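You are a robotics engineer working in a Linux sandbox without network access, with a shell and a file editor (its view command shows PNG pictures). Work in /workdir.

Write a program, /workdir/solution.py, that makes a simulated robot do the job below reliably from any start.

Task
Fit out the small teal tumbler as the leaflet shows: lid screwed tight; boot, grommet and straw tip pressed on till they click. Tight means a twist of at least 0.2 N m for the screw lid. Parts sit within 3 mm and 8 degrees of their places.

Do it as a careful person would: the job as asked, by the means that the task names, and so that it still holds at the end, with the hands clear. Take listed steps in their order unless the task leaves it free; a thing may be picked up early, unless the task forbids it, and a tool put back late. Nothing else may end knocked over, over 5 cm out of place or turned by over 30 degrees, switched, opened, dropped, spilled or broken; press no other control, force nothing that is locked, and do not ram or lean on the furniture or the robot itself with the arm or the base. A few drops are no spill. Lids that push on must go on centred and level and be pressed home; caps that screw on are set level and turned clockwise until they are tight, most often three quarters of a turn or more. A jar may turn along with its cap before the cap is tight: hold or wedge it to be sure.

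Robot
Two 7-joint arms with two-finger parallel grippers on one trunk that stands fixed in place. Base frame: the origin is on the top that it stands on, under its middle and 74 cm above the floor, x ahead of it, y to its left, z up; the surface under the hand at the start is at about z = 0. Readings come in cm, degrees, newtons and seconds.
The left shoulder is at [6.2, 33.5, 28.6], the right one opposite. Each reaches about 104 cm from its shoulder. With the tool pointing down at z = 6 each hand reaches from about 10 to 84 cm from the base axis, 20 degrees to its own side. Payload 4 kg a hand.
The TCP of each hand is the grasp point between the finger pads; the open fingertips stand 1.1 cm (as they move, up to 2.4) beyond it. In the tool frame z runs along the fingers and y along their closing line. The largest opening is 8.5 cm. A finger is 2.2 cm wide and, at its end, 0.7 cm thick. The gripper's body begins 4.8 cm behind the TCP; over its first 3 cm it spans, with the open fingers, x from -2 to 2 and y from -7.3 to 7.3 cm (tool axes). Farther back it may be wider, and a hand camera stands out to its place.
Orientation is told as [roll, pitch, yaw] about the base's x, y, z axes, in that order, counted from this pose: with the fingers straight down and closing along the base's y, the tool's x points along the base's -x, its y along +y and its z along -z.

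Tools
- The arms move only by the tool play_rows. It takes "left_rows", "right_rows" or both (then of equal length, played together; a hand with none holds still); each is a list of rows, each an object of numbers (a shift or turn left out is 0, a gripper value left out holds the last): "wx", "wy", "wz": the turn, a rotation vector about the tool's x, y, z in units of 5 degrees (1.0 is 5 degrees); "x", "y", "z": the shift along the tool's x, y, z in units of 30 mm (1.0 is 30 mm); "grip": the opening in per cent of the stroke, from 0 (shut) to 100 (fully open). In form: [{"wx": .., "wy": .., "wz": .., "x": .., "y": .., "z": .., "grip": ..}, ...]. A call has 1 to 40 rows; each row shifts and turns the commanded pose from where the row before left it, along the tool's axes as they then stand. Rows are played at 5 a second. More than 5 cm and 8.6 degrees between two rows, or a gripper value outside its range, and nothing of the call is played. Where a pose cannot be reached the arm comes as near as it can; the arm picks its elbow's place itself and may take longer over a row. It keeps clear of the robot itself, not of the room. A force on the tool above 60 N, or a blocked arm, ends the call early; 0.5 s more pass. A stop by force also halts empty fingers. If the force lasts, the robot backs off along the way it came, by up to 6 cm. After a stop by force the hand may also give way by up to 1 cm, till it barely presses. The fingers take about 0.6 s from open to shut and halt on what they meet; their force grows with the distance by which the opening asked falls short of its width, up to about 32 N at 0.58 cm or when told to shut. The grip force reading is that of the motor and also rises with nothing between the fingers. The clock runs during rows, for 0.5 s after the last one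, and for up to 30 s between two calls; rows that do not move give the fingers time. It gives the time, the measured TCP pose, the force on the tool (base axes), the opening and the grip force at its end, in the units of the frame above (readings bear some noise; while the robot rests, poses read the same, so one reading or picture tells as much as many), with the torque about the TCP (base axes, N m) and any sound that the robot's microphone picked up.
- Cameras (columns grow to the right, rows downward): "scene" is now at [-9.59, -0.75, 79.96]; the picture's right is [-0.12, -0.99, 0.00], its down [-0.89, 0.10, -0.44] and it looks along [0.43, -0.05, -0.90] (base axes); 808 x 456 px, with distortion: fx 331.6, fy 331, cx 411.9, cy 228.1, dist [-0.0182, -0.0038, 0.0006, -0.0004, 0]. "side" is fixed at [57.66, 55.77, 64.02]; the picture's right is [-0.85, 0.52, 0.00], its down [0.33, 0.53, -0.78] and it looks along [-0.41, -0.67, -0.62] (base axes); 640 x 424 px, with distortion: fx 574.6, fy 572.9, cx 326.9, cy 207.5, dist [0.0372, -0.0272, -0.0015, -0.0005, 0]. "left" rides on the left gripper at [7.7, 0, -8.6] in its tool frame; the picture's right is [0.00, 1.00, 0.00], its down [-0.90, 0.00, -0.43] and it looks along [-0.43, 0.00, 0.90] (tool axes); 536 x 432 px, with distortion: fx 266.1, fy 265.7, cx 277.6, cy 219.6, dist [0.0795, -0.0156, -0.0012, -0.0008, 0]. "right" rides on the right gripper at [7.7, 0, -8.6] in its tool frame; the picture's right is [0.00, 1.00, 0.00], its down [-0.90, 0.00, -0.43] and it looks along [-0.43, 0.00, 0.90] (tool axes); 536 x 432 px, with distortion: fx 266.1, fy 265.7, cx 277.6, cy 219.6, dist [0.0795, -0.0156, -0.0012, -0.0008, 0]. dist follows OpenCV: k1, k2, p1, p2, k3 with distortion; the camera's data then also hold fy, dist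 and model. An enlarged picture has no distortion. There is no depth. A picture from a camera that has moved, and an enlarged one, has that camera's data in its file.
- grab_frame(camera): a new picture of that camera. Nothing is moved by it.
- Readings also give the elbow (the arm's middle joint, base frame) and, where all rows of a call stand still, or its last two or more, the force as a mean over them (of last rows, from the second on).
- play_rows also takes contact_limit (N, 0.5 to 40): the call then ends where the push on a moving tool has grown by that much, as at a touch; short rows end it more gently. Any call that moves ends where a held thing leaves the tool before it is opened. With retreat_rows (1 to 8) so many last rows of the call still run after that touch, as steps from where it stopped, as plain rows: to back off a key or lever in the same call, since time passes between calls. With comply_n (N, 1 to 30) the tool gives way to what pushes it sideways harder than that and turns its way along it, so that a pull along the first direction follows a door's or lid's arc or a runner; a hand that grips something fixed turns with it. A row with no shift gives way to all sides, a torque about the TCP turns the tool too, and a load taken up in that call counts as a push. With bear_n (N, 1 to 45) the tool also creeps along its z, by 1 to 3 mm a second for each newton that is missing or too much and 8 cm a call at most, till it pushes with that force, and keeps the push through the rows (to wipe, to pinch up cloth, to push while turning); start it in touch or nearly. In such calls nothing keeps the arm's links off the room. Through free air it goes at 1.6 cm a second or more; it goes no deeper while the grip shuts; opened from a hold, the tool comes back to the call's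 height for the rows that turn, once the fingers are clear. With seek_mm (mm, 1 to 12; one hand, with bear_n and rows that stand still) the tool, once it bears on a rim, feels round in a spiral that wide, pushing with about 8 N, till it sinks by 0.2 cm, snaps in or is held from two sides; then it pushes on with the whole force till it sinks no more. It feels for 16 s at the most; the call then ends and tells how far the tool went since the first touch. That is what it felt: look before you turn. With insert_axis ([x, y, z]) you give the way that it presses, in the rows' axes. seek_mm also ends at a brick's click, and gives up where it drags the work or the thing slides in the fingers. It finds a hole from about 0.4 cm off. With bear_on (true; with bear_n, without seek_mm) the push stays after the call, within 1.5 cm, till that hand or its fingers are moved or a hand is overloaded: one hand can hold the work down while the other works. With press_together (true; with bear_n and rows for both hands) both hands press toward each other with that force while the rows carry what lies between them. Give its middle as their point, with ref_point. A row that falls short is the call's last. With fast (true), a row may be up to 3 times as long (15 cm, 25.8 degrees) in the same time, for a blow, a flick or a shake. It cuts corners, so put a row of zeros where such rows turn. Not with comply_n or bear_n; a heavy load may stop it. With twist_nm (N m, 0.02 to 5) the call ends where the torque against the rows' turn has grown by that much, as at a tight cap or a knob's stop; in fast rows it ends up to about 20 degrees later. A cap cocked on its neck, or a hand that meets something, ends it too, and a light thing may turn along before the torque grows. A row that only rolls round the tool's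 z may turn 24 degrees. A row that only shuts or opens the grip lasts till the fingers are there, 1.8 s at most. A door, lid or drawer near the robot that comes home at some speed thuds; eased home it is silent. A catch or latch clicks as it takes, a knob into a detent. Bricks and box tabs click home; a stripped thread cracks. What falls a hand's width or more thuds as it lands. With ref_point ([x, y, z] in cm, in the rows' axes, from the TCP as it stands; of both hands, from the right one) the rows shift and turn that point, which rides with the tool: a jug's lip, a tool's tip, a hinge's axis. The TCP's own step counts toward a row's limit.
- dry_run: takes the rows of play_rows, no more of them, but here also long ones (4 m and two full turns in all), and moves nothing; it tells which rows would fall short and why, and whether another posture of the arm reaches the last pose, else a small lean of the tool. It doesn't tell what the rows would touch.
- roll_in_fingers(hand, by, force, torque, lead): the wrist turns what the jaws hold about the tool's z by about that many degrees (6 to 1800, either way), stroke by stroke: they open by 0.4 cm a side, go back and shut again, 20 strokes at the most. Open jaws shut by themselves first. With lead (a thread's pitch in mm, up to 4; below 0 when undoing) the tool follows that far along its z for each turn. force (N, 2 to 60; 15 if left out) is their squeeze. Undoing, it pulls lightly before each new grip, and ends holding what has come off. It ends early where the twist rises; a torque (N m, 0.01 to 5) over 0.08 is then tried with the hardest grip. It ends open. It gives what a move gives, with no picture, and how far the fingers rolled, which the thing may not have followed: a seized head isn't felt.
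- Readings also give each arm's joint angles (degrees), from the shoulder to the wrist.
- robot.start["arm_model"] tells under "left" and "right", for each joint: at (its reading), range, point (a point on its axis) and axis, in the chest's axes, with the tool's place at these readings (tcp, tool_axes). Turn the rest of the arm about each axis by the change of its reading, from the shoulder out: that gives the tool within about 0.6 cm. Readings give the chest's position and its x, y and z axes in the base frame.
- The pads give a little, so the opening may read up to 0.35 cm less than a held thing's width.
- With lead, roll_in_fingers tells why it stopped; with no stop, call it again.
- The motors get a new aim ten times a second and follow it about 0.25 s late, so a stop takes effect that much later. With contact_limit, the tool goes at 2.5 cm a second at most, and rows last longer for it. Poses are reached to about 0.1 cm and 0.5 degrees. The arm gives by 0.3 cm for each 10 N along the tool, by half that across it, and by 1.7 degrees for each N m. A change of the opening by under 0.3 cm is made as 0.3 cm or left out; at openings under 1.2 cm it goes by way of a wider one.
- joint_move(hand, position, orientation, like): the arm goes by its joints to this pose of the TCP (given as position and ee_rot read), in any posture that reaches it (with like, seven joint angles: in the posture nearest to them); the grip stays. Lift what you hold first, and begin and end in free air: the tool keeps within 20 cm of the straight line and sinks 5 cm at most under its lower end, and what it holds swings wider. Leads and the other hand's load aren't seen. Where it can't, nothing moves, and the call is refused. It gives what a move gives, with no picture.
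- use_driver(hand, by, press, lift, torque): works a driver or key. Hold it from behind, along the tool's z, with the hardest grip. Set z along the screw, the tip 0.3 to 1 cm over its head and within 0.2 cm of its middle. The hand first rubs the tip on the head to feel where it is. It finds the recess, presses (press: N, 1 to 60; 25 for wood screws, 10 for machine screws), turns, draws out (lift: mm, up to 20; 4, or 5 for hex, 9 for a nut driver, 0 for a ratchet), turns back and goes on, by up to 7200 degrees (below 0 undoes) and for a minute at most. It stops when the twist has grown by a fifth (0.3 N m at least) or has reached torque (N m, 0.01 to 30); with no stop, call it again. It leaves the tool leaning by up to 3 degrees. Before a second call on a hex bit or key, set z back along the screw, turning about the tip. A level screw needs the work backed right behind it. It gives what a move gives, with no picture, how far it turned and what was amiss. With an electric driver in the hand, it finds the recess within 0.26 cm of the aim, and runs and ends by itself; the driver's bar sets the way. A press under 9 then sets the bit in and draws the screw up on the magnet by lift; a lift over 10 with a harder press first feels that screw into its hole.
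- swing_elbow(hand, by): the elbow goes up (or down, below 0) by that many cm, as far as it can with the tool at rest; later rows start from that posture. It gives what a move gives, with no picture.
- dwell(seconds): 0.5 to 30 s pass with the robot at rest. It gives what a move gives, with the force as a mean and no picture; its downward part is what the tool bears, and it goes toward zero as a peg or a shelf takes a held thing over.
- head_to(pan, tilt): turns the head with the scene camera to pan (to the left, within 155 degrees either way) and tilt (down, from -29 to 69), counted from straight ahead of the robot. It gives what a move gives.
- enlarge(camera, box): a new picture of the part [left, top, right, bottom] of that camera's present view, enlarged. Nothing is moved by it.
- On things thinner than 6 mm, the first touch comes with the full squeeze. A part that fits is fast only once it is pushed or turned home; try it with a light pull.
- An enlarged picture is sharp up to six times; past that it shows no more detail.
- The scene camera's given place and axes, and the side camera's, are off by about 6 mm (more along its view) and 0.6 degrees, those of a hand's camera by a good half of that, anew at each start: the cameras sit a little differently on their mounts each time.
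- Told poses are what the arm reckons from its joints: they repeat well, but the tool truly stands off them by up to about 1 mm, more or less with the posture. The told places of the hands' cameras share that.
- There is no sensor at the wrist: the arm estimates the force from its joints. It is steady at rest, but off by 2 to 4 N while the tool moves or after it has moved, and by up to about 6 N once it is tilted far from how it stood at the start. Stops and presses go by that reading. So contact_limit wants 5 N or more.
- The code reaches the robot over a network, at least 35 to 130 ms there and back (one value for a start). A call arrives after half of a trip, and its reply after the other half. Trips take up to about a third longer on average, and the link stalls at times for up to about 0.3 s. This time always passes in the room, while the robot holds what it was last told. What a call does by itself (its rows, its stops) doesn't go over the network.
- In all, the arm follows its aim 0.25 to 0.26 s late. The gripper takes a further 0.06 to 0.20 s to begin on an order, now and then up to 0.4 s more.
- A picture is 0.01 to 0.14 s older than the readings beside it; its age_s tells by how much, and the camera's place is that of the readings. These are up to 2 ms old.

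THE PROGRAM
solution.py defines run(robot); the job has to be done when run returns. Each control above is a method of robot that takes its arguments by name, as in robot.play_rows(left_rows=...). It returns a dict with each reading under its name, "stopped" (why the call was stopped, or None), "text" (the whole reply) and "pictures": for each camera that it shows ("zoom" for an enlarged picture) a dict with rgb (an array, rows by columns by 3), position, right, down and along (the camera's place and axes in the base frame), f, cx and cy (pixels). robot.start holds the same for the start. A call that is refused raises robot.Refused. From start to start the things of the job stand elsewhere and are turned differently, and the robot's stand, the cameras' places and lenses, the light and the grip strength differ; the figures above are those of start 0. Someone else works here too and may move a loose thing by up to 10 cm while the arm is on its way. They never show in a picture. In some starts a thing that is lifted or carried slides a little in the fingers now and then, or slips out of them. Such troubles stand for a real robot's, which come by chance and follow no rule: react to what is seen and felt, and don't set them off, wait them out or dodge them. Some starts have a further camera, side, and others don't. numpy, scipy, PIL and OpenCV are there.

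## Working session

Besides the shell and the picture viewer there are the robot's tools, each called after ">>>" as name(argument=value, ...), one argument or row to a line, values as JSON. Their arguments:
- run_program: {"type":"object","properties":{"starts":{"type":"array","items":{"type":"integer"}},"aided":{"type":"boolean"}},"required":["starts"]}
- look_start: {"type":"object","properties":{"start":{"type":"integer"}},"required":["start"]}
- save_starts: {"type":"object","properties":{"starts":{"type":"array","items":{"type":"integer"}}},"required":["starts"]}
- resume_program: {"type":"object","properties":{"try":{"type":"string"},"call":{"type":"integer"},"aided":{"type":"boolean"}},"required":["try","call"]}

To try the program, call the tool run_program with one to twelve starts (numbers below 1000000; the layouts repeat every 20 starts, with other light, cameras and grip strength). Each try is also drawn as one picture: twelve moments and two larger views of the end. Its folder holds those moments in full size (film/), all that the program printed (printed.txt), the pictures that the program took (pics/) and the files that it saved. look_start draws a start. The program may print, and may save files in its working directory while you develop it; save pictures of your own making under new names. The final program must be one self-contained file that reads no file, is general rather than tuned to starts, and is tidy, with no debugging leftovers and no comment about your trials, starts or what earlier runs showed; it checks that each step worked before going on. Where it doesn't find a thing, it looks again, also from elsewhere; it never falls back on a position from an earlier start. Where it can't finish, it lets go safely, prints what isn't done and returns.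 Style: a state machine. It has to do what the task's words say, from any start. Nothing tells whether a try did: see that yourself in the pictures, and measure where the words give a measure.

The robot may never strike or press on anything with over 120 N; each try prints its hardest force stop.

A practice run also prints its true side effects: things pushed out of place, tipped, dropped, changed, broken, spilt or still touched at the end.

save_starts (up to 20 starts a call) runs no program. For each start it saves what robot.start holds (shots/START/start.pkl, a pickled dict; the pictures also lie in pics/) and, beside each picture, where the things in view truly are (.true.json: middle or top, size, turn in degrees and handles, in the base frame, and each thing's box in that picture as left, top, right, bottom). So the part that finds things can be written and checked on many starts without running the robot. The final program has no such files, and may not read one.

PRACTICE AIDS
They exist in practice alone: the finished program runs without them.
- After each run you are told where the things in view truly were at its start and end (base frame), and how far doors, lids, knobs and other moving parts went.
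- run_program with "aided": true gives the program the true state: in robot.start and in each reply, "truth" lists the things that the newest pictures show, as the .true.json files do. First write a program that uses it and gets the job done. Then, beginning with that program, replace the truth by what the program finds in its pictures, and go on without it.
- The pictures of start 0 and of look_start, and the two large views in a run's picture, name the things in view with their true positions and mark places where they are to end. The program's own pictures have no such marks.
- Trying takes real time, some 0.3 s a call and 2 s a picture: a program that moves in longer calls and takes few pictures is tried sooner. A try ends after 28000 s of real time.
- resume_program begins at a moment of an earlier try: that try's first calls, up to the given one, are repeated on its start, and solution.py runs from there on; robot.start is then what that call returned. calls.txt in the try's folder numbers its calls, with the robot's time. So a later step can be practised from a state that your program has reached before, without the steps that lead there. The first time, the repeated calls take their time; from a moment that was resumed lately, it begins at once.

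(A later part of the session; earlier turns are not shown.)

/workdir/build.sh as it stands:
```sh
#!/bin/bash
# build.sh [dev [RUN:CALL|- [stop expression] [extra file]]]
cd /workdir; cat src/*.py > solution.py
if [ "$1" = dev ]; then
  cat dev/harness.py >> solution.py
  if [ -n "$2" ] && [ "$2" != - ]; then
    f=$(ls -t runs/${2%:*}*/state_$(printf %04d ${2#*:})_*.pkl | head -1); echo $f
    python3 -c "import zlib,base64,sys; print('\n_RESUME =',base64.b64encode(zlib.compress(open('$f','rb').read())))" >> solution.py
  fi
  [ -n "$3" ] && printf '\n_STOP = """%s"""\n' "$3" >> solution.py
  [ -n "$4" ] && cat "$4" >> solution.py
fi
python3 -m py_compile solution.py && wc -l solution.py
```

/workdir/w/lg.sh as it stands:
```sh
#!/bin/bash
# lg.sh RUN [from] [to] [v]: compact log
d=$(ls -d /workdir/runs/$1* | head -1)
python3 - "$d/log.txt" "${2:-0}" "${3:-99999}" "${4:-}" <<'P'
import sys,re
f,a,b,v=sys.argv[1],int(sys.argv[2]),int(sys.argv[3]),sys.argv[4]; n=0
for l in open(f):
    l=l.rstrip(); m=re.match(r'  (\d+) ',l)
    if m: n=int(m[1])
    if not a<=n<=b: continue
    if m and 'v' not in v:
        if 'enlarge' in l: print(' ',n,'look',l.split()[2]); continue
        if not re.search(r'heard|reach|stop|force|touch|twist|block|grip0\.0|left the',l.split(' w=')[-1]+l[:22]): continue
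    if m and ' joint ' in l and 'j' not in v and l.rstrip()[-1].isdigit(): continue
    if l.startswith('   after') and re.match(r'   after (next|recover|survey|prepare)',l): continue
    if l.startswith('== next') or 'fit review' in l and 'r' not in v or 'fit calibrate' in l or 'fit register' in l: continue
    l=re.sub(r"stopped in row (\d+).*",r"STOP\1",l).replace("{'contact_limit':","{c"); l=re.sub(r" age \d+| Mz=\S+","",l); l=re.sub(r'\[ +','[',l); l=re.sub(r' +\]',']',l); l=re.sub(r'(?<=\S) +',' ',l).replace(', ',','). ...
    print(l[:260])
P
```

>>> run_program(
  starts=[480,482,484,488,491,492,494,495,498,499],
  aided=true,
)

```text
start 480: the program ran to its end; ended at 1273 s after 628 calls; force stops 0; side effects: none; picture: runs/048_start480/film.png
truly, at the start (base frame, cm): silicone boot middle [21.5, -1.5, 1.3], turned -82.0 degrees; ring handle middle [23.3, 15.6, 5.9], turned -69.0 degrees; seal ring middle [20.2, 25.0, 2.9], turned -69.0 degrees; drinking straw middle [32.9, -24.4, 9.1], turned -108.0 degrees; daisy topper middle [23.8, -16.8, 3.2], turned -108.0 degrees; small teal tumbler middle [35.5, 17.6, 4.6], turned -57.0 degrees; screw lid middle [32.1, -15.8, 2.8], turned -73.0 degrees; straw grommet middle [25.5, -11.6, 2.0], turned -108.0 degrees; straw tip middle [22.1, -22.1, 3.9], turned -108.0 degrees; tumbler leaflet middle [54.3, -0.3, 13.3], turned -91.0 degrees; lid parts board middle [29.5, -18.6, 1.7], turned -108.0 degrees; cup parts board middle [27.6, 21.1, 4.6], turned -69.0 degrees; mica tub middle [61.5, -62.0, 3.5], turned -74.0 degrees
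truly, at the end (base frame, cm): silicone boot middle [21.8, -1.2, 1.3], turned -123.0 degrees; ring handle middle [20.5, -1.6, 8.4], turned -162.0 degrees; seal ring middle [21.9, -1.2, 12.9], turned -94.0 degrees; drinking straw middle [21.9, -1.2, 10.1], turned -78.0 degrees; daisy topper middle [21.8, -1.2, 15.3], turned 77.0 degrees; small teal tumbler middle [21.8, -1.2, 6.8], turned -162.0 degrees; screw lid middle [21.8, -1.2, 12.8], turned -145.0 degrees; straw grommet middle [21.8, -1.2, 14.0], turned -164.0 degrees; straw tip middle [21.9, -1.2, 19.4], turned -162.0 degrees
[269] FORCED DROP grommet [ 25.53 -11.45   8.64]
[271] grommet: it slipped out of the fingers
[379] daisy: it is not where it was seen
[420] FORCED DROP daisy [22.06 -1.06 25.75]
[422] daisy: the left arm was stopped: the held thing left the tool (forced)
[448] daisy: it is not seen in its place
[460] daisy: it is not seen in its place
[551] FORCED DROP tip [ 22.4  -12.06  19.7 ]
[553] tip: the left arm was stopped: the held thing left the tool (forced)
[628] The tumbler is fitted out.
cpu 468

start 482: the program ran to its end; ended at 976 s after 581 calls; force stops 0; side effects: none; picture: runs/048_start482/film.png
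truly, at the start (base frame, cm): silicone boot middle [27.3, -13.5, 1.3], turned -86.0 degrees; ring handle middle [26.4, 9.2, 5.9], turned -98.0 degrees; seal ring middle [28.3, 19.0, 2.9], turned -98.0 degrees; drinking straw middle [39.5, -34.5, 9.1], turned -87.0 degrees; daisy topper middle [28.2, -30.6, 3.2], turned -87.0 degrees; small teal tumbler middle [40.0, 1.9, 4.6], turned -100.0 degrees; screw lid middle [36.7, -21.4, 2.8], turned -123.0 degrees; straw grommet middle [27.9, -25.1, 2.0], turned -87.0 degrees; straw tip middle [28.5, -36.1, 3.9], turned -87.0 degrees; cup parts board middle [32.9, 12.0, 4.6], turned -98.0 degrees; tumbler leaflet middle [59.0, -11.1, 13.3], turned -90.0 degrees; mica tub middle [66.5, -72.0, 3.5], turned -75.0 degrees; lid parts board middle [34.2, -30.2, 1.7], turned -87.0 degrees
truly, at the end (base frame, cm): silicone boot middle [27.3, -14.0, 1.3], turned -129.0 degrees; ring handle middle [25.8, -14.4, 8.4], turned -163.0 degrees; seal ring middle [27.2, -14.0, 12.9], turned -153.0 degrees; drinking straw middle [27.2, -14.1, 10.1], turned -11.0 degrees; daisy topper middle [27.3, -14.0, 15.3], turned -43.0 degrees; small teal tumbler middle [27.3, -14.0, 6.8], turned -151.0 degrees; screw lid middle [27.3, -14.0, 12.8], turned 107.0 degrees; straw grommet middle [27.3, -14.0, 14.0], turned -101.0 degrees; straw tip middle [27.3, -14.0, 19.3], turned 90.0 degrees
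[320] FORCED DROP straw [ 27.2  -13.98  33.77]
[322] straw: it slipped out of the fingers
[367] FORCED DROP daisy [ 27.32 -14.1   25.79]
[369] daisy: it slipped out of the fingers
[395] daisy: no petal points along the handle
[411] daisy: no petal points along the handle
[460] FORCED DROP tip [ 27.8  -14.31  26.56]
[462] tip: the right arm was stopped: the held thing left the tool (forced)
[479] tip: it is not seen in its place
[482] tip: it is not seen in its place
[581] The tumbler is fitted out.
cpu 167

start 484: the program ran to its end; ended at 1027 s after 582 calls; force stops 0; side effects: none; picture: runs/048_start484/film.png
truly, at the start (base frame, cm): silicone boot middle [24.0, -10.6, 1.3], turned -70.0 degrees; ring handle middle [23.5, 5.2, 5.9], turned -87.0 degrees; seal ring middle [23.5, 15.1, 2.9], turned -87.0 degrees; drinking straw middle [34.9, -33.8, 9.1], turned -85.0 degrees; daisy topper middle [23.6, -30.3, 3.2], turned -85.0 degrees; small teal tumbler middle [32.6, 11.7, 4.6], turned -78.0 degrees; screw lid middle [31.8, -19.7, 2.4], turned 68.0 degrees; straw grommet middle [25.7, -19.9, 0.8], turned -159.0 degrees; straw tip middle [24.0, -35.8, 3.9], turned -85.0 degrees; tumbler leaflet middle [53.2, -10.1, 13.3], turned -91.0 degrees; mica tub middle [61.5, -72.0, 3.5], turned -74.0 degrees; cup parts board middle [29.3, 9.1, 4.6], turned -87.0 degrees; lid parts board middle [29.6, -29.8, 1.7], turned -85.0 degrees
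truly, at the end (base frame, cm): silicone boot middle [27.3, -7.2, 1.3], turned -100.0 degrees; ring handle middle [25.9, -7.6, 8.4], turned -165.0 degrees; seal ring middle [27.3, -7.2, 12.9], turned 168.0 degrees; drinking straw middle [27.3, -7.1, 10.1], turned -80.0 degrees; daisy topper middle [27.3, -7.3, 15.3], turned 14.0 degrees; small teal tumbler middle [27.3, -7.2, 6.8], turned -45.0 degrees; screw lid middle [27.3, -7.2, 12.8], turned -140.0 degrees; straw grommet middle [27.3, -7.2, 14.0], turned -154.0 degrees; straw tip middle [27.3, -7.3, 19.3], turned -58.0 degrees
[43] FORCED DROP boot [26.97 -6.98  7.73]
[45] boot: the right arm was stopped: the held thing left the tool (forced)
[344] FORCED DROP straw [27.35 -7.11 33.71]
[346] straw: it slipped out of the fingers
[421] FORCED DROP daisy [27.35 -7.21 25.7 ]
[423] daisy: it slipped out of the fingers
[448] daisy: it is not seen in its place
[456] daisy: it is not seen in its place
[582] The tumbler is fitted out.
cpu 252

start 488: the program ran to its end; ended at 893 s after 520 calls; force stops 0; side effects: none; picture: runs/048_start488/film.png
truly, at the start (base frame, cm): silicone boot middle [22.8, 0.7, 1.3], turned -91.0 degrees; ring handle middle [22.0, 18.0, 5.9], turned -97.0 degrees; seal ring middle [23.7, 27.8, 2.9], turned -97.0 degrees; drinking straw middle [31.3, -25.0, 9.1], turned -95.0 degrees; daisy topper middle [20.7, -19.6, 3.2], turned -95.0 degrees; small teal tumbler middle [37.3, 25.8, 4.6], turned -107.0 degrees; screw lid middle [33.7, -20.4, 2.8], turned 173.0 degrees; straw grommet middle [22.6, -9.8, 1.0], turned -62.0 degrees; straw tip middle [20.2, -25.1, 3.9], turned -95.0 degrees; tumbler leaflet middle [53.1, -4.5, 13.3], turned -88.0 degrees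; mica tub middle [61.5, -62.0, 3.5], turned -74.0 degrees; cup parts board middle [28.4, 20.9, 4.6], turned -97.0 degrees; lid parts board middle [26.7, -20.1, 1.7], turned -95.0 degrees
truly, at the end (base frame, cm): silicone boot middle [22.8, 1.1, 1.3], turned -136.0 degrees; ring handle middle [21.5, 0.6, 8.4], turned -163.0 degrees; seal ring middle [22.8, 1.1, 12.9], turned -171.0 degrees; drinking straw middle [23.0, 1.1, 10.1], turned -90.0 degrees; daisy topper middle [22.8, 1.0, 15.3], turned -102.0 degrees; small teal tumbler middle [22.8, 1.1, 6.8], turned -28.0 degrees; screw lid middle [22.8, 1.1, 12.8], turned 55.0 degrees; straw grommet middle [22.8, 1.1, 14.0], turned -60.0 degrees; straw tip middle [22.7, 1.1, 19.4], turned -153.0 degrees
[104] FORCED DROP handle [23.02  0.81 15.98]
[106] handle: it slipped out of the fingers
[142] FORCED DROP seal [22.   28.8  16.33]
[144] seal: the right arm was stopped: the held thing left the tool (forced)
[314] FORCED DROP grommet [36.85  3.94  7.3 ]
[316] grommet: it slipped out of the fingers
[520] The tumbler is fitted out.
cpu 132

start 491: the program ran to its end; ended at 2422 s after 899 calls; force stops 0; side effects: none; picture: runs/048_start491/film.png
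truly, at the start (base frame, cm): silicone boot middle [23.2, -6.4, 1.3], turned -63.0 degrees; ring handle middle [24.9, 8.0, 5.9], turned -79.0 degrees; seal ring middle [23.6, 17.8, 2.9], turned -79.0 degrees; drinking straw middle [30.2, -31.5, 9.1], turned -100.0 degrees; daisy topper middle [20.1, -25.3, 3.2], turned -100.0 degrees; small teal tumbler middle [36.8, 21.1, 4.6], turned -108.0 degrees; screw lid middle [33.9, -19.6, 2.8], turned -175.0 degrees; straw grommet middle [24.1, -15.6, 0.9], turned -32.0 degrees; straw tip middle [19.2, -30.7, 3.9], turned -100.0 degrees; tumbler leaflet middle [56.6, -5.5, 13.3], turned -91.0 degrees; cup parts board middle [30.2, 12.7, 4.6], turned -79.0 degrees; mica tub middle [61.5, -67.0, 3.5], turned -75.0 degrees; lid parts board middle [26.0, -26.3, 1.7], turned -100.0 degrees
truly, at the end (base frame, cm): silicone boot middle [30.3, -4.0, 1.3], turned -139.0 degrees; ring handle middle [28.9, -4.4, 8.4], turned -161.0 degrees; seal ring middle [30.3, -4.0, 12.9], turned -93.0 degrees; drinking straw middle [30.2, -4.0, 10.1], turned -59.0 degrees; daisy topper middle [13.0, -31.9, 1.6], turned -111.0 degrees; small teal tumbler middle [30.3, -4.0, 6.8], turned -101.0 degrees; screw lid middle [30.3, -4.0, 12.8], turned 53.0 degrees; straw grommet middle [30.3, -4.0, 14.0], turned 103.0 degrees; straw tip middle [19.2, -30.8, 3.9], turned -99.0 degrees
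[130] FORCED DROP handle [23.94  5.18 16.65]
[132] handle: the left arm was stopped: the held thing left the tool (forced)
[150] handle: it is not where it was seen
[433] FORCED DROP grommet [27.82 30.04  7.42]
[435] grommet: it slipped out of the fingers
[516] straw: it lies elsewhere
[519] straw: it lies elsewhere
[582] FORCED DROP daisy [30.38 -4.14 25.69]
[584] daisy: it slipped out of the fingers
[606] daisy: it is not seen in its place
[622] daisy: it is not seen in its place
[637] daisy: no hand can take it where it lies
[637] daisy: no hand can get at it
[653] daisy: it is not where it was seen
[723] daisy: the daisy is nowhere to be seen
[757] daisy: it is not seen in its place
[765] daisy: it is not seen in its place
[781] daisy: it is not where it was seen
[848] daisy: the daisy is nowhere to be seen
[872] daisy: it is not seen in its place
[883] daisy: it is not seen in its place
[898] Not done: daisy, tip
cpu 1096

start 492: the program ran to its end; ended at 1049 s after 565 calls; force stops 0; side effects: none; picture: runs/048_start492/film.png
truly, at the start (base frame, cm): silicone boot middle [24.6, -0.7, 1.3], turned -91.0 degrees; ring handle middle [27.2, 12.4, 5.9], turned -65.0 degrees; seal ring middle [23.4, 21.6, 2.9], turned -65.0 degrees; drinking straw middle [29.2, -25.1, 9.1], turned -116.0 degrees; daisy topper middle [21.3, -16.2, 3.2], turned -116.0 degrees; small teal tumbler middle [35.5, 13.7, 4.6], turned -55.0 degrees; screw lid middle [35.2, -19.8, 2.8], turned -122.0 degrees; straw grommet middle [31.1, -9.8, 0.9], turned 31.0 degrees; straw tip middle [18.8, -21.1, 3.9], turned -116.0 degrees; tumbler leaflet middle [56.8, -0.9, 13.3], turned -91.0 degrees; mica tub middle [61.5, -62.0, 3.5], turned -74.0 degrees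; cup parts board middle [31.1, 18.3, 4.6], turned -65.0 degrees; lid parts board middle [26.7, -18.8, 1.7], turned -116.0 degrees
truly, at the end (base frame, cm): silicone boot middle [24.8, -0.6, 1.3], turned -137.0 degrees; ring handle middle [23.6, -1.4, 8.4], turned -148.0 degrees; seal ring middle [24.8, -0.6, 12.9], turned -61.0 degrees; drinking straw middle [24.7, -0.6, 10.1], turned -30.0 degrees; daisy topper middle [24.8, -0.6, 15.3], turned -88.0 degrees; small teal tumbler middle [24.8, -0.6, 6.8], turned -164.0 degrees; screw lid middle [24.8, -0.6, 12.8], turned 158.0 degrees; straw grommet middle [24.8, -0.6, 14.0], turned -158.0 degrees; straw tip middle [24.8, -0.6, 19.4], turned -163.0 degrees
[99] FORCED DROP handle [26.46 13.7  14.11]
[101] handle: it slipped out of the fingers
[318] FORCED DROP grommet [30.   -5.82 21.31]
[320] grommet: the right arm was stopped: the held thing left the tool (forced)
[343] grommet: it lies elsewhere
[565] The tumbler is fitted out.
cpu 217

start 494: the program ran to its end; ended at 1056 s after 619 calls; force stops 0; side effects: none; picture: runs/048_start494/film.png
truly, at the start (base frame, cm): silicone boot middle [17.1, 11.8, 1.3], turned -70.0 degrees; ring handle middle [18.1, 27.8, 5.9], turned -90.0 degrees; seal ring middle [18.6, 37.7, 2.9], turned -90.0 degrees; drinking straw middle [26.0, -14.2, 9.1], turned -106.0 degrees; daisy topper middle [16.7, -6.8, 3.2], turned -106.0 degrees; small teal tumbler middle [31.1, 26.4, 4.6], turned -61.0 degrees; screw lid middle [30.0, -8.8, 2.8], turned -33.0 degrees; straw grommet middle [18.2, -1.5, 2.0], turned -106.0 degrees; straw tip middle [15.1, -12.1, 3.9], turned -106.0 degrees; tumbler leaflet middle [50.3, 10.3, 13.3], turned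 -88.0 degrees; lid parts board middle [22.4, -8.5, 1.7], turned -106.0 degrees; mica tub middle [57.5, 65.0, 3.5], turned -104.0 degrees; cup parts board middle [24.1, 31.4, 4.6], turned -90.0 degrees; mica tub middle [55.5, 73.0, 3.5], turned -106.0 degrees
truly, at the end (base frame, cm): silicone boot middle [16.9, 12.0, 1.3], turned -112.0 degrees; ring handle middle [15.5, 11.5, 8.4], turned -163.0 degrees; seal ring middle [16.9, 12.0, 12.9], turned -74.0 degrees; drinking straw middle [16.8, 12.1, 10.1], turned -91.0 degrees; daisy topper middle [16.9, 12.0, 15.3], turned 138.0 degrees; small teal tumbler middle [16.9, 12.0, 6.8], turned 2.0 degrees; screw lid middle [16.9, 12.0, 12.8], turned -126.0 degrees; straw grommet middle [16.9, 12.0, 14.0], turned 179.0 degrees; straw tip middle [16.9, 11.9, 19.3], turned -87.0 degrees
[106] handle: the right arm was stopped: stopped (right hand): the held thing left the tool; the commanded pose is now the measured one
[243] FORCED DROP lid [17.17 12.04 20.34]
[245] lid: it slipped out of the fingers
[346] FORCED DROP grommet [17.02  1.86 17.92]
[348] grommet: the left arm was stopped: the held thing left the tool (forced)
[455] FORCED DROP daisy [17.01 11.98 25.81]
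[457] daisy: the right arm was stopped: the held thing left the tool (forced)
[485] daisy: no petal points along the handle
[501] daisy: no petal points along the handle
[617] The tumbler is fitted out.
cpu 144

start 495: the program ran to its end; ended at 1285 s after 719 calls; force stops 0; side effects: none; picture: runs/048_start495/film.png
truly, at the start (base frame, cm): silicone boot middle [23.5, 1.7, 1.3], turned -112.0 degrees; ring handle middle [26.7, 14.2, 5.9], turned -82.0 degrees; seal ring middle [25.8, 24.1, 2.9], turned -82.0 degrees; drinking straw middle [33.8, -23.5, 9.1], turned -94.0 degrees; daisy topper middle [23.2, -18.2, 3.2], turned -94.0 degrees; small teal tumbler middle [36.1, 19.7, 4.6], turned 91.0 degrees; screw lid middle [36.2, -11.9, 2.8], turned 176.0 degrees; straw grommet middle [22.9, -5.7, 0.8], turned 177.0 degrees; straw tip middle [22.8, -23.7, 3.9], turned -94.0 degrees; lid parts board middle [29.2, -18.6, 1.7], turned -94.0 degrees; cup parts board middle [32.1, 18.7, 4.6], turned -82.0 degrees; tumbler leaflet middle [56.0, -0.6, 13.3], turned -89.0 degrees; mica tub middle [61.5, -62.0, 3.5], turned -74.0 degrees
truly, at the end (base frame, cm): silicone boot middle [33.0, 2.5, 1.3], turned 152.0 degrees; ring handle middle [31.6, 2.4, 8.4], turned -173.0 degrees; seal ring middle [33.1, 2.5, 12.9], turned 8.0 degrees; drinking straw middle [33.1, 2.6, 10.1], turned -6.0 degrees; daisy topper middle [33.0, 2.5, 15.3], turned -116.0 degrees; small teal tumbler middle [33.0, 2.5, 6.8], turned -167.0 degrees; screw lid middle [33.0, 2.5, 12.8], turned 55.0 degrees; straw grommet middle [33.0, 2.5, 14.0], turned -65.0 degrees; straw tip middle [32.9, 2.4, 19.3], turned -84.0 degrees
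[43] boot: the boot is not seen in the fingers
[206] seal: it catches on the way in
[217] seal: it catches on the way in
[219] seal: the right arm was stopped: stopped (right hand): the held thing left the tool; the commanded pose is now the measured one
[237] seal: it is not seen in its place
[242] seal: it is not seen in its place
[268] seal: it has moved
[337] FORCED DROP lid [36.36 -4.7  18.81]
[339] lid: the right arm was stopped: the held thing left the tool (forced)
[377] lid: it catches on the way in
[498] FORCED DROP grommet [18.63  5.25 19.81]
[500] grommet: the left arm was stopped: the held thing left the tool (forced)
[603] FORCED DROP daisy [ 23.1  -18.26   8.89]
[605] daisy: it slipped out of the fingers
[719] The tumbler is fitted out.
cpu 235

start 498: the program ran to its end; ended at 874 s after 527 calls; force stops 0; side effects: none; picture: runs/048_start498/film.png
truly, at the start (base frame, cm): silicone boot middle [30.8, -1.5, 1.3], turned -94.0 degrees; ring handle middle [31.5, 11.0, 5.9], turned -86.0 degrees; seal ring middle [31.3, 20.9, 2.9], turned -86.0 degrees; drinking straw middle [35.6, -28.8, 9.1], turned -105.0 degrees; daisy topper middle [26.2, -21.6, 3.2], turned -105.0 degrees; small teal tumbler middle [41.3, 12.0, 4.6], turned -70.0 degrees; screw lid middle [34.7, -17.6, 2.8], turned 107.0 degrees; straw grommet middle [27.7, -16.3, 2.0], turned -105.0 degrees; straw tip middle [24.7, -26.9, 3.9], turned -105.0 degrees; tumbler leaflet middle [60.8, -6.3, 13.3], turned -91.0 degrees; cup parts board middle [37.2, 15.1, 4.6], turned -86.0 degrees; lid parts board middle [32.0, -23.2, 1.7], turned -105.0 degrees; mica tub middle [66.5, -67.0, 3.5], turned -74.0 degrees
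truly, at the end (base frame, cm): silicone boot middle [31.5, -1.8, 1.3], turned -140.0 degrees; ring handle middle [30.1, -2.2, 8.4], turned -164.0 degrees; seal ring middle [31.4, -1.8, 12.9], turned -167.0 degrees; drinking straw middle [31.5, -1.7, 10.1], turned -18.0 degrees; daisy topper middle [31.5, -1.8, 15.3], turned -103.0 degrees; small teal tumbler middle [31.5, -1.8, 6.8], turned -165.0 degrees; screw lid middle [31.5, -1.8, 12.8], turned 19.0 degrees; straw grommet middle [31.5, -1.8, 14.0], turned -77.0 degrees; straw tip middle [31.5, -1.8, 19.3], turned -60.0 degrees
[132] FORCED DROP seal [29.18 -1.54 20.37]
[134] seal: the left arm was stopped: the held thing left the tool (forced)
[152] seal: it sits too high
[156] seal: it sits too high
[192] FORCED DROP lid [ 34.48 -13.45  17.73]
[194] lid: the left arm was stopped: the held thing left the tool (forced)
[328] FORCED DROP grommet [31.53 -1.74 21.72]
[330] grommet: it slipped out of the fingers
[527] The tumbler is fitted out.
cpu 118

start 499: the program ran to its end; ended at 872 s after 531 calls; force stops 0; side effects: none; picture: runs/048_start499/film.png
truly, at the start (base frame, cm): silicone boot middle [25.6, -1.2, 1.3], turned -61.0 degrees; ring handle middle [21.0, 18.7, 5.9], turned -102.0 degrees; seal ring middle [23.6, 28.3, 2.9], turned -102.0 degrees; drinking straw middle [34.3, -23.5, 9.1], turned -89.0 degrees; daisy topper middle [23.2, -19.2, 3.2], turned -89.0 degrees; small teal tumbler middle [33.9, 14.5, 4.6], turned -57.0 degrees; screw lid middle [31.6, -11.9, 2.8], turned 166.0 degrees; straw grommet middle [23.1, -13.7, 2.0], turned -89.0 degrees; straw tip middle [23.3, -24.7, 3.9], turned -89.0 degrees; tumbler leaflet middle [54.3, 1.4, 13.3],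 turned -84.0 degrees; lid parts board middle [29.2, -19.1, 1.7], turned -89.0 degrees; cup parts board middle [27.6, 21.1, 4.6], turned -102.0 degrees; mica tub middle [61.5, -62.0, 3.5], turned -74.0 degrees
truly, at the end (base frame, cm): silicone boot middle [26.0, -1.4, 1.3], turned -109.0 degrees; ring handle middle [24.5, -1.7, 8.4], turned -169.0 degrees; seal ring middle [26.0, -1.4, 12.9], turned -100.0 degrees; drinking straw middle [26.0, -1.4, 10.1], turned -141.0 degrees; daisy topper middle [26.0, -1.4, 15.3], turned -109.0 degrees; small teal tumbler middle [26.0, -1.4, 6.8], turned -176.0 degrees; screw lid middle [26.0, -1.4, 12.8], turned -9.0 degrees; straw grommet middle [26.0, -1.4, 14.0], turned -46.0 degrees; straw tip middle [26.0, -1.3, 19.3], turned -132.0 degrees
[149] FORCED DROP seal [29.11 13.41 18.96]
[151] seal: the right arm was stopped: the held thing left the tool (forced)
[241] FORCED DROP lid [30.05 -9.12 17.63]
[243] lid: the left arm was stopped: the held thing left the tool (forced)
[407] FORCED DROP straw [26.12 -1.3  36.97]
[409] straw: it slipped out of the fingers
[529] The tumbler is fitted out.
cpu 126
```

```bash
cd /workdir; w/lg.sh 048_start495 25 70 | grep -vE 'fit (<gen|settled)|survey 0|== (recover|survey)|look scene' | cut -c1-170 | head -50; echo ......; w/lg.sh 048_start495 175 300 | grep -vE 'fit (<gen|settled)|survey 0|== (recover|survey)|look scene' | cut -c1-170 | head -120
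```

```text
  25 look right
     fit measure_board:board score 0.88 shown 0.99 step [-1.38 -0.73 -0.] [-0. -0. 0.04]
     fit measure_board:board score 0.90 shown 1.00 step [-0.53 -0.23 0.] [0. -0. -0.01]
     fit bow_fits:handle score 0.85 shown 1.00 step [-0. -0. 0.] [-0. 0.01 0.03]
== inspect boot [27]
  32 look left
     fit look_for:boot score 0.82 shown 1.00 step [-0.28 0.12 -0.07] [-0.23 -0.01 0.06]
     look_for 0.81 boot at [23.39 1.8 1.19] err [-0.11 0.1 -0.11] tilt 0.7/0
   after inspect cpu 1.9: boot at [23.38 1.83 1.27] err [-0.12 0.13 -0.03] tilt 0.0/0
== pick boot [32]
  35 look left
     fit pick:boot score 0.79 shown 1.00 step [0.05 -0.05 -0.01] [0.01 0. -0.]
  38 l grip0.0 t=58.6 p=[23.42,1.78,2.9] r=[0.2,0.2,-75.5] F=[-0.9,2.0,6.3] w=4.6 T[23.4,1.7,1.3]/0 T[36.1,19.7,4.6]/90
   after pick cpu 0.4: boot at [23.42 1.76 5.35] err [-0.18 0.06 4.05] tilt 0.4/0
== line_up boot [40]
  43 look left
     fit see_hold score 0.05 shown 0.98 step [0.13 0.06 0.] [0.12 -0.16 0.07]
     fit see_hold score 0.11 shown 0.82 step [0.35 -0.05 -1.18] [-4.9 -11.74 0.08]
     fit see_hold score 0.13 shown 0.92 step [-0.42 0.09 -0.77] [-0.12 9.71 0.3]
     fit see_hold score 0.10 shown 0.72 step [-0.51 0.31 -0.44] [2.83 -0.34 2.29]
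     fit see_hold score 0.26 shown 0.95 step [0.37 0.02 -0.24] [3.87 -1.16 -11.21]
     fit see_hold score 0.11 shown 0.66 step [-0.44 0.29 -0.94] [0.15 0.55 3.34]
   after line_up cpu 0.4: boot at [32.99 3.03 6.25] err [9.39 1.33 4.95] tilt 0.4/0
!! boot: the boot is not seen in the fingers
  44 l grip0.0 t=66.8 p=[32.97,3.03,7.63] r=[0.2,0.0,-45.0] F=[0.2,0.9,-1.3] w=0.0 T[23.6,1.7,1.3]/0 T[36.1,19.7,4.6]/90
  53 look left
  54 look right
     fit bow_fits:handle score 0.85 shown 0.97 step [0.02 -0. 0.01] [0.26 -0.48 0.32]
== inspect boot [56]
  61 look right
     fit look_for:boot score 0.80 shown 1.00 step [-0.36 0.21 -0.08] [0.15 0. -0.06]
     look_for 0.80 boot at [23.35 1.86 1.19] err [-0.25 0.16 -0.11] tilt 0.1/0
   after inspect cpu 1.9: boot at [23.34 1.84 1.27] err [-0.26 0.14 -0.03] tilt 0.0/0
== pick boot [61]
  64 look right
     fit pick:boot score 0.79 shown 1.00 step [0.03 0.02 -0.02] [-0.01 0.01 0.]
  67 r grip0.0 t=108.2 p=[23.34,1.84,2.79] r=[0.1,0.0,74.2] F=[-1.5,-0.5,4.4] w=4.6 T[23.4,1.8,1.3]/0 T[36.1,19.7,4.6]/90
   after pick cpu 0.4: boot at [23.39 1.86 5.22] err [-0.01 0.06 -0.08] tilt 0.1/0
== line_up boot [69]
......
   after insert cpu 0.0: handle at [32.44 0.64 8.51] err [-0.06 0.14 0.11] tilt 0.0/0
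== check handle [176]
  179 look left
     fit cup_shift score 0.68 shown 0.83 step [-0. 0.01 0.01] [-0.02 0.01 0.]
     look_on_cup handle at [32.45 0.58 8.55] err [-0.05 0.08 0.15] tilt 0.7/0
   after check cpu 0.6: handle at [32.43 0.65 8.51] err [-0.07 0.15 0.11] tilt 0.0/0
== inspect seal [179]
  188 look right
     fit look_for:seal score 0.94 shown 1.00 step [-0.01 0.26 -0.1] [0.06 0.03 0.]
     look_for 0.81 seal at [25.71 24.3 2.82] err [-0.09 0.2 -0.08] tilt 0.0/0
   after inspect cpu 1.6: seal at [25.72 24.36 2.94] err [-0.08 0.26 0.04] tilt 0.0/0
== pick seal [188]
  191 look right
     fit pick:seal score 0.93 shown 0.83 step [0.04 -0.02 -0.02] [0.01 -0. -0.]
  194 r grip0.0 t=306.8 p=[27.79,24.35,5.26] r=[0.0,-0.1,-87.8] F=[-0.8,-0.4,4.3] w=1.08 T[25.9,24.2,3.0]/2 T[33.2,1.8,6.8]/0
   after pick cpu 0.3: seal at [25.75 24.43 6.96] err [-0.15 0.13 -0.04] tilt 0.1/2
== line_up seal [195]
  199 look right
     fit see_hold score 0.73 shown 0.69 step [0.05 0.06 0.01] [1.2 -0.12 0.24]
     fit see_hold score 0.79 shown 0.68 step [0.02 0.05 0.08] [1.83 -0.07 0.32]
     fit cup_shift score 0.60 shown 0.50 step [0. 0.3 0.] [-0. 0.01 0.]
     held seal at [33.2 1.86 18.01] err [-0. 0.26 0.01] tilt 1.1/2 | top handle at [32.44 0.95 8.51] err [-0.06 0.45 0.11] tilt 0.0/0
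  201 look right
     fit see_hold score 0.80 shown 0.68 step [-0.01 -0.01 0.01] [0.05 -0.05 -0.13]
     fit see_hold score 0.86 shown 0.69 step [-0.04 -0.02 0.09] [0.68 -0.08 -0.35]
     fit cup_shift score 0.60 shown 0.38 step [0.01 -0.02 -0.] [-0. 0.01 0.]
     held seal at [33.14 2.1 14.71] err [-0.06 0.2 0.01] tilt 1.2/2 | top handle at [32.44 0.93 8.51] err [-0.06 0.43 0.11] tilt 0.0/0
   after line_up cpu 0.5: seal at [33.14 2.1 14.71] err [-0.06 0.2 0.01] tilt 1.2/2
== insert seal [201]
  205 r n9 t=320.9 p=[35.13,2.57,15.73] r=[0.1,0.3,-74.9] F=[-1.2,-1.0,2.9] w=1.08 T[33.2,1.9,13.4]/1 T[33.2,1.8,6.8]/0 {c 6.0} STOP6
  206 r n6 t=322.2 p=[35.06,2.58,15.71] r=[0.0,-0.2,-74.9] F=[-1.9,-2.0,0.3] w=1.08 T[33.2,1.9,13.4]/2 T[33.2,1.8,6.8]/0 {c 6.0} STOP4
!! seal: it catches on the way in
   after insert cpu 0.0: seal at [33.2 2.14 15.48] err [0. 0.24 -0.02] tilt 1.3/2
== line_up seal [207]
  210 look right
     fit see_hold score 0.71 shown 0.69 step [0.02 0.03 0.] [-0.35 -0.24 0.09]
     fit see_hold score 0.75 shown 0.69 step [-0.01 0.01 0.1] [0.43 0.12 -0.]
     fit cup_shift score 0.63 shown 0.48 step [-0.03 0.03 0.] [-0.01 0.01 0.]
     held seal at [33.17 2.12 18.] err [-0.03 0.22 0.] tilt 0.9/2 | top handle at [32.42 0.96 8.51] err [-0.08 0.46 0.11] tilt 0.0/0
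  212 look right
     fit see_hold score 0.82 shown 0.69 step [-0.02 -0.01 0.01] [0.45 0.34 -0.14]
     fit see_hold score 0.85 shown 0.68 step [-0.04 -0.02 0.08] [0.98 0.32 -0.34]
     fit cup_shift score 0.60 shown 0.37 step [0.05 0.01 0.] [-0. 0.01 0.]
     held seal at [33.13 2.1 14.72] err [0.03 0.3 0.02] tilt 1.2/1 | top handle at [32.47 0.97 8.51] err [-0.03 0.47 0.11] tilt 0.0/0
   after line_up cpu 0.5: seal at [33.13 2.1 14.72] err [0.03 0.3 0.02] tilt 1.2/1
== insert seal [212]
  216 r n9 t=332.4 p=[35.06,2.7,15.83] r=[0.1,0.2,-74.8] F=[-2.0,-0.6,0.4] w=1.08 T[33.2,2.1,13.5]/2 T[33.2,1.8,6.8]/0 {c 6.0} STOP6
  217 r n7 t=333.7 p=[35.09,2.78,15.86] r=[0.0,-0.2,-74.8] F=[-1.3,-1.4,0.8] w=1.08 T[33.2,2.1,13.6]/2 T[33.2,1.9,6.8]/0 {c 6.0} STOP3
!! seal: it catches on the way in
   after insert cpu 0.0: seal at [33.13 2.26 15.5] err [-0.07 0.26 -0.] tilt 1.4/2
== line_up seal [218]
  219 r joint t=338.2 p=[34.24,3.74,20.36] r=[1.1,0.1,-30.5] F=[-1.8,-2.4,0.3] w=0.0 T[29.2,3.9,2.1]/59 T[33.2,1.8,6.8]/0 stopped (right hand): the held thing left the to
   after line_up cpu 0.1: seal at [33.18 2.14 18.02] err [3.98 -1.76 15.92] tilt 0.3/59
!! seal: the right arm was stopped: stopped (right hand): the held thing left the tool; the commanded pose is now the measured one
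  221 r grip0.0 t=339.8 p=[34.24,3.74,20.35] r=[1.1,0.1,-30.6] F=[-1.9,-2.4,0.4] w=0.0 T[29.3,4.1,2.0]/54 T[33.2,1.8,6.8]/0
  229 look left
  230 look right
== check seal [232]
  237 look left
     fit cup_shift score 0.72 shown 0.45 step [-0.02 -0.06 0.] [-0.01 0. -0.]
     look_on_cup seal: none
!! seal: it is not seen in its place
   after check cpu 1.2: seal at [33.13 1.8 12.93] err [3.83 -2.3 10.93] tilt 0.0/54
== check seal [237]
  242 look left
     fit cup_shift score 0.83 shown 0.55 step [0.15 0.12 0.] [0.01 -0.01 -0.]
     look_on_cup seal: none
!! seal: it is not seen in its place
   after check cpu 1.2: seal: none
  249 look left
  250 look right
== inspect seal [252]
  258 look right
     fit look_for:seal score 0.42 shown 0.87 step [-0.14 0.35 -0.52] [-0.08 0.06 14.9]
     look_for 0.50 seal at [29.21 4.27 2.31] err [-0.09 0.17 0.31] tilt 165.8/54
   after inspect cpu 2.2: seal at [29.21 4.27 2.31] err [-0.09 0.17 0.31] tilt 165.8/54
== pick seal [258]
  268 look left
     fit pick:seal score 0.07 shown 0.67 step [0.06 0.02 -0.] [-0.44 1.31 0.3]
     fit pick:seal score 0.09 shown 0.67 step [0.07 0.11 -0.19] [-2.4 -0.2 0.21]
   after pick cpu 1.4: seal at [29.21 4.27 2.31] err [-0.09 0.17 0.31] tilt 165.8/54
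!! seal: it has moved
  278 look left
  279 look right
== inspect seal [281]
  287 look left
     fit look_for:seal score 0.38 shown 0.74 step [-0.04 0.27 -0.25] [-0. -0.05 0.01]
     look_for 0.95 seal at [29.21 4.2 1.88] err [-0.09 0.1 -0.12] tilt 53.4/54
   after inspect cpu 2.0: seal at [29.13 4.22 1.96] err [-0.17 0.12 -0.04] tilt 53.7/54
== pick seal [287]
  300 look right
     fit pick:seal score 0.87 shown 0.87 step [0.07 -0.11 -0.01] [-0.34 -0.35 -0.03]
```

```bash
cd /workdir; w/lg.sh 048_start495 36 43 vj | cut -c1-200 | head -12; w/lg.sh 048_start495 65 72 vj | cut -c1-200 | head -9;  echo ......; w/lg.sh 048_start480 368 412 | grep -vE 'fit (<gen|settled)|== (recover|survey)|look scene' | cut -c1-170 | head -50; echo .....; w/lg.sh 048_start491 436 525 | grep -E 'straw' | cut -c1-170
```

```text
  36 l n2 t=54.9 p=[23.38,1.8,5.34] r=[-0.1,0.2,-75.4] F=[0.1,-0.4,1.0] w=8.04 T[23.5,1.7,1.3]/0 T[36.1,19.7,4.6]/90
  37 l n7 t=56.9 p=[23.41,1.81,2.64] r=[-0.1,0.3,-75.4] F=[-0.3,1.0,0.1] w=8.04 T[23.5,1.7,1.3]/0 T[36.1,19.7,4.6]/90 {c 7}
  38 l grip0.0 t=58.6 p=[23.42,1.78,2.9] r=[0.2,0.2,-75.5] F=[-0.9,2.0,6.3] w=4.6 T[23.4,1.7,1.3]/0 T[36.1,19.7,4.6]/90
  39 l grip6.0 t=60.2 p=[23.42,1.79,2.9] r=[0.2,0.2,-75.5] F=[-0.5,0.9,-0.1] w=6.2 T[23.4,1.7,1.3]/0 T[36.1,19.7,4.6]/90
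  40 l n9 t=62.6 p=[23.4,1.78,6.73] r=[0.2,0.1,-75.5] F=[-0.3,0.4,-1.6] w=6.04 T[23.6,1.7,1.3]/0 T[36.1,19.7,4.6]/90 {c 15}
   after pick cpu 0.4: boot at [23.42 1.76 5.35] err [-0.18 0.06 4.05] tilt 0.4/0
== line_up boot [40]
  41 l joint t=64.0 p=[33.04,3.04,7.64] r=[-0.3,0.4,-44.9] F=[0.4,0.8,-0.8] w=6.04 T[23.6,1.7,1.3]/0 T[36.1,19.7,4.6]/90
  42 l n2 t=65.0 p=[32.96,3.04,7.63] r=[0.2,0.0,-45.0] F=[0.2,0.9,-1.3] w=6.04 T[23.6,1.7,1.3]/0 T[36.1,19.7,4.6]/90
  43 enlarge left [162,180,392,366]
     fit see_hold score 0.05 shown 0.98 step [0.13 0.06 0.] [0.12 -0.16 0.07]
     fit see_hold score 0.11 shown 0.82 step [0.35 -0.05 -1.18] [-4.9 -11.74 0.08]
  65 r n2 t=104.5 p=[23.41,1.84,5.34] r=[0.0,0.0,74.1] F=[-1.3,-0.8,0.2] w=8.0 T[23.6,1.7,1.3]/0 T[36.1,19.7,4.6]/90
  66 r n7 t=106.5 p=[23.33,1.85,2.66] r=[0.0,0.1,74.2] F=[-1.1,0.0,2.2] w=8.0 T[23.6,1.7,1.3]/0 T[36.1,19.7,4.6]/90 {c 7}
  67 r grip0.0 t=108.2 p=[23.34,1.84,2.79] r=[0.1,0.0,74.2] F=[-1.5,-0.5,4.4] w=4.6 T[23.4,1.8,1.3]/0 T[36.1,19.7,4.6]/90
  68 r grip6.0 t=109.2 p=[23.33,1.86,2.66] r=[0.1,0.0,74.2] F=[-1.4,-0.4,1.4] w=6.12 T[23.4,1.8,1.3]/0 T[36.1,19.7,4.6]/90
  69 r n10 t=111.8 p=[23.36,1.85,6.63] r=[0.1,0.0,74.2] F=[-0.8,-1.4,1.2] w=6.08 T[23.4,1.8,5.3]/0 T[36.1,19.7,4.6]/90 {c 15}
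   after pick cpu 0.4: boot at [23.39 1.86 5.22] err [-0.01 0.06 -0.08] tilt 0.1/0
== line_up boot [69]
  70 r joint t=113.9 p=[33.01,2.02,10.73] r=[-0.1,0.0,29.9] F=[-2.2,-1.7,-0.3] w=6.08 T[33.0,1.9,9.4]/0 T[36.1,19.7,4.6]/90
  71 r joint t=115.0 p=[33.0,2.05,7.7] r=[-0.1,0.1,30.0] F=[-0.8,-1.3,1.7] w=6.08 T[33.0,2.0,6.4]/0 T[36.1,19.7,4.6]/90
......
  369 look left
     fit cup_shift score 0.77 shown 0.73 step [-0.01 -0.03 0.] [0.03 0. 0.]
     fit see_lean score 0.81 shown 0.37 step [-0. 0.01 -0.] [0.1 0.2 -0.]
  372 look left
     fit cup_shift score 0.80 shown 0.83 step [-0.02 -0.03 -0.] [0.03 0.01 0.]
     look_on_cup straw at [21.75 -1.01 10.09] err [-0.05 0.19 -0.01] tilt 0.3/0
   after check cpu 2.5: straw at [21.75 -1.01 10.1] err [-0.05 0.19 -0.] tilt 0.3/0
== inspect daisy [372]
  379 look right
     fit look_for:daisy score 0.07 shown 1.00 step [-0.23 0.22 0.07] [-0. -0. 2.24]
     look_for 0.27 daisy at [38.09 -30.5 3.96] err [14.29 -13.7 0.76] tilt 73.9/0
     fit look_for:daisy score 0.07 shown 1.00 step [-0.23 0.22 0.07] [-0. -0. 2.24]
     look_for 0.21 daisy at [46.61 -22.56 1.76] err [22.81 -5.76 -1.44] tilt 85.8/0
   after inspect cpu 36.5: daisy: none
!! daisy: it is not where it was seen
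  387 look left
  388 look right
     survey 0.62 tip at [22.5 -22.22 3.09] err [0.3 -0.22 -0.81] tilt 2.7/0
== search daisy [390]
  395 look right
     look_for 0.33 daisy at [27.63 0.19 1.8] err [3.83 16.99 -1.4] tilt 90.0/0
  401 look right
     look_for 0.72 daisy at [23.69 -16.61 3.11] err [-0.11 0.19 -0.09] tilt 5.5/0
   after search cpu 53.1: daisy at [23.67 -16.62 3.15] err [-0.13 0.18 -0.05] tilt 0.0/0
== inspect daisy [401]
  404 look right
     fit look_for:daisy score 0.75 shown 1.00 step [0.05 -0.03 0.1] [0.03 0.03 0.18]
     look_for 0.75 daisy at [23.72 -16.64 3.25] err [-0.08 0.16 0.05] tilt 0.6/0
  405 look right
     fit look_for:daisy score 0.88 shown 1.00 step [0.01 0.02 -0.04] [-0.02 0.36 0.19]
     look_for 0.85 daisy at [23.73 -16.62 3.21] err [-0.07 0.18 0.01] tilt 0.5/0
   after inspect cpu 13.3: daisy at [23.74 -16.61 3.17] err [-0.06 0.19 -0.03] tilt 0.0/0
== pick daisy [405]
.....
     survey 0.87 straw at [30.32 -31.87 8.94] err [0.12 -0.27 -0.16] tilt 0.1/0
     fit settled:straw score 0.87 shown 0.90 step [-0.01 0.01 -0.] [-0. 0. 0.]
== inspect straw [510]
     fit look_for:straw score 0.69 shown 0.88 step [-0.09 0.2 -0.12] [-0.15 0.02 -0.12]
     look_for 0.71 straw at [27.37 -29.93 4.28] err [-2.83 1.67 -4.82] tilt 63.2/0
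     fit settled:straw score 0.57 shown 1.00 step [0.33 -0.17 -0.] [-2.56 -4.66 0.12]
!! straw: it lies elsewhere
   after inspect cpu 2.0: straw at [27.37 -29.93 4.28] err [-2.83 1.67 -4.82] tilt 116.8/0
== inspect straw [516]
     fit look_for:straw score 0.42 shown 0.71 step [1.18 -0.63 -0.6] [-0.03 -0.04 -1.98]
     look_for 0.85 straw at [30.13 -31.63 8.99] err [-0.07 -0.03 -0.11] tilt 0.2/0
     fit settled:straw score 0.87 shown 0.91 step [0.03 0.02 -0.] [-0.01 -0. -0.]
!! straw: it lies elsewhere
   after inspect cpu 1.9: straw at [30.2 -31.6 9.1] err [-0. 0. -0.] tilt 0.0/0
== inspect straw [519]
     fit look_for:straw score 0.69 shown 0.89 step [-0.06 -0.09 -0.12] [-0.03 -0.02 -0.]
     look_for 0.73 straw at [30.11 -31.69 8.82] err [-0.09 -0.09 -0.28] tilt 1.1/0
     fit settled:straw score 0.70 shown 0.89 step [-0.03 0.01 -0.] [-0. -0. 0.]
   after inspect cpu 2.0: straw at [30.25 -31.73 9.1] err [0.05 -0.13 -0.] tilt 0.0/0
== pick straw [522]
     fit pick:straw score 0.90 shown 0.91 step [-0.05 0.1 0.] [-0.01 -0. 0.]
```

```bash
cd /workdir; ./build.sh; python3 w/lint.py; grep -nE "open\(|pickle|truth|imwrite|FORCED|_J\b" solution.py; cp solution.py w/final_049.py
```

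```text
2523 solution.py
unused arg hides eye 253
unused arg outline eye 268
```

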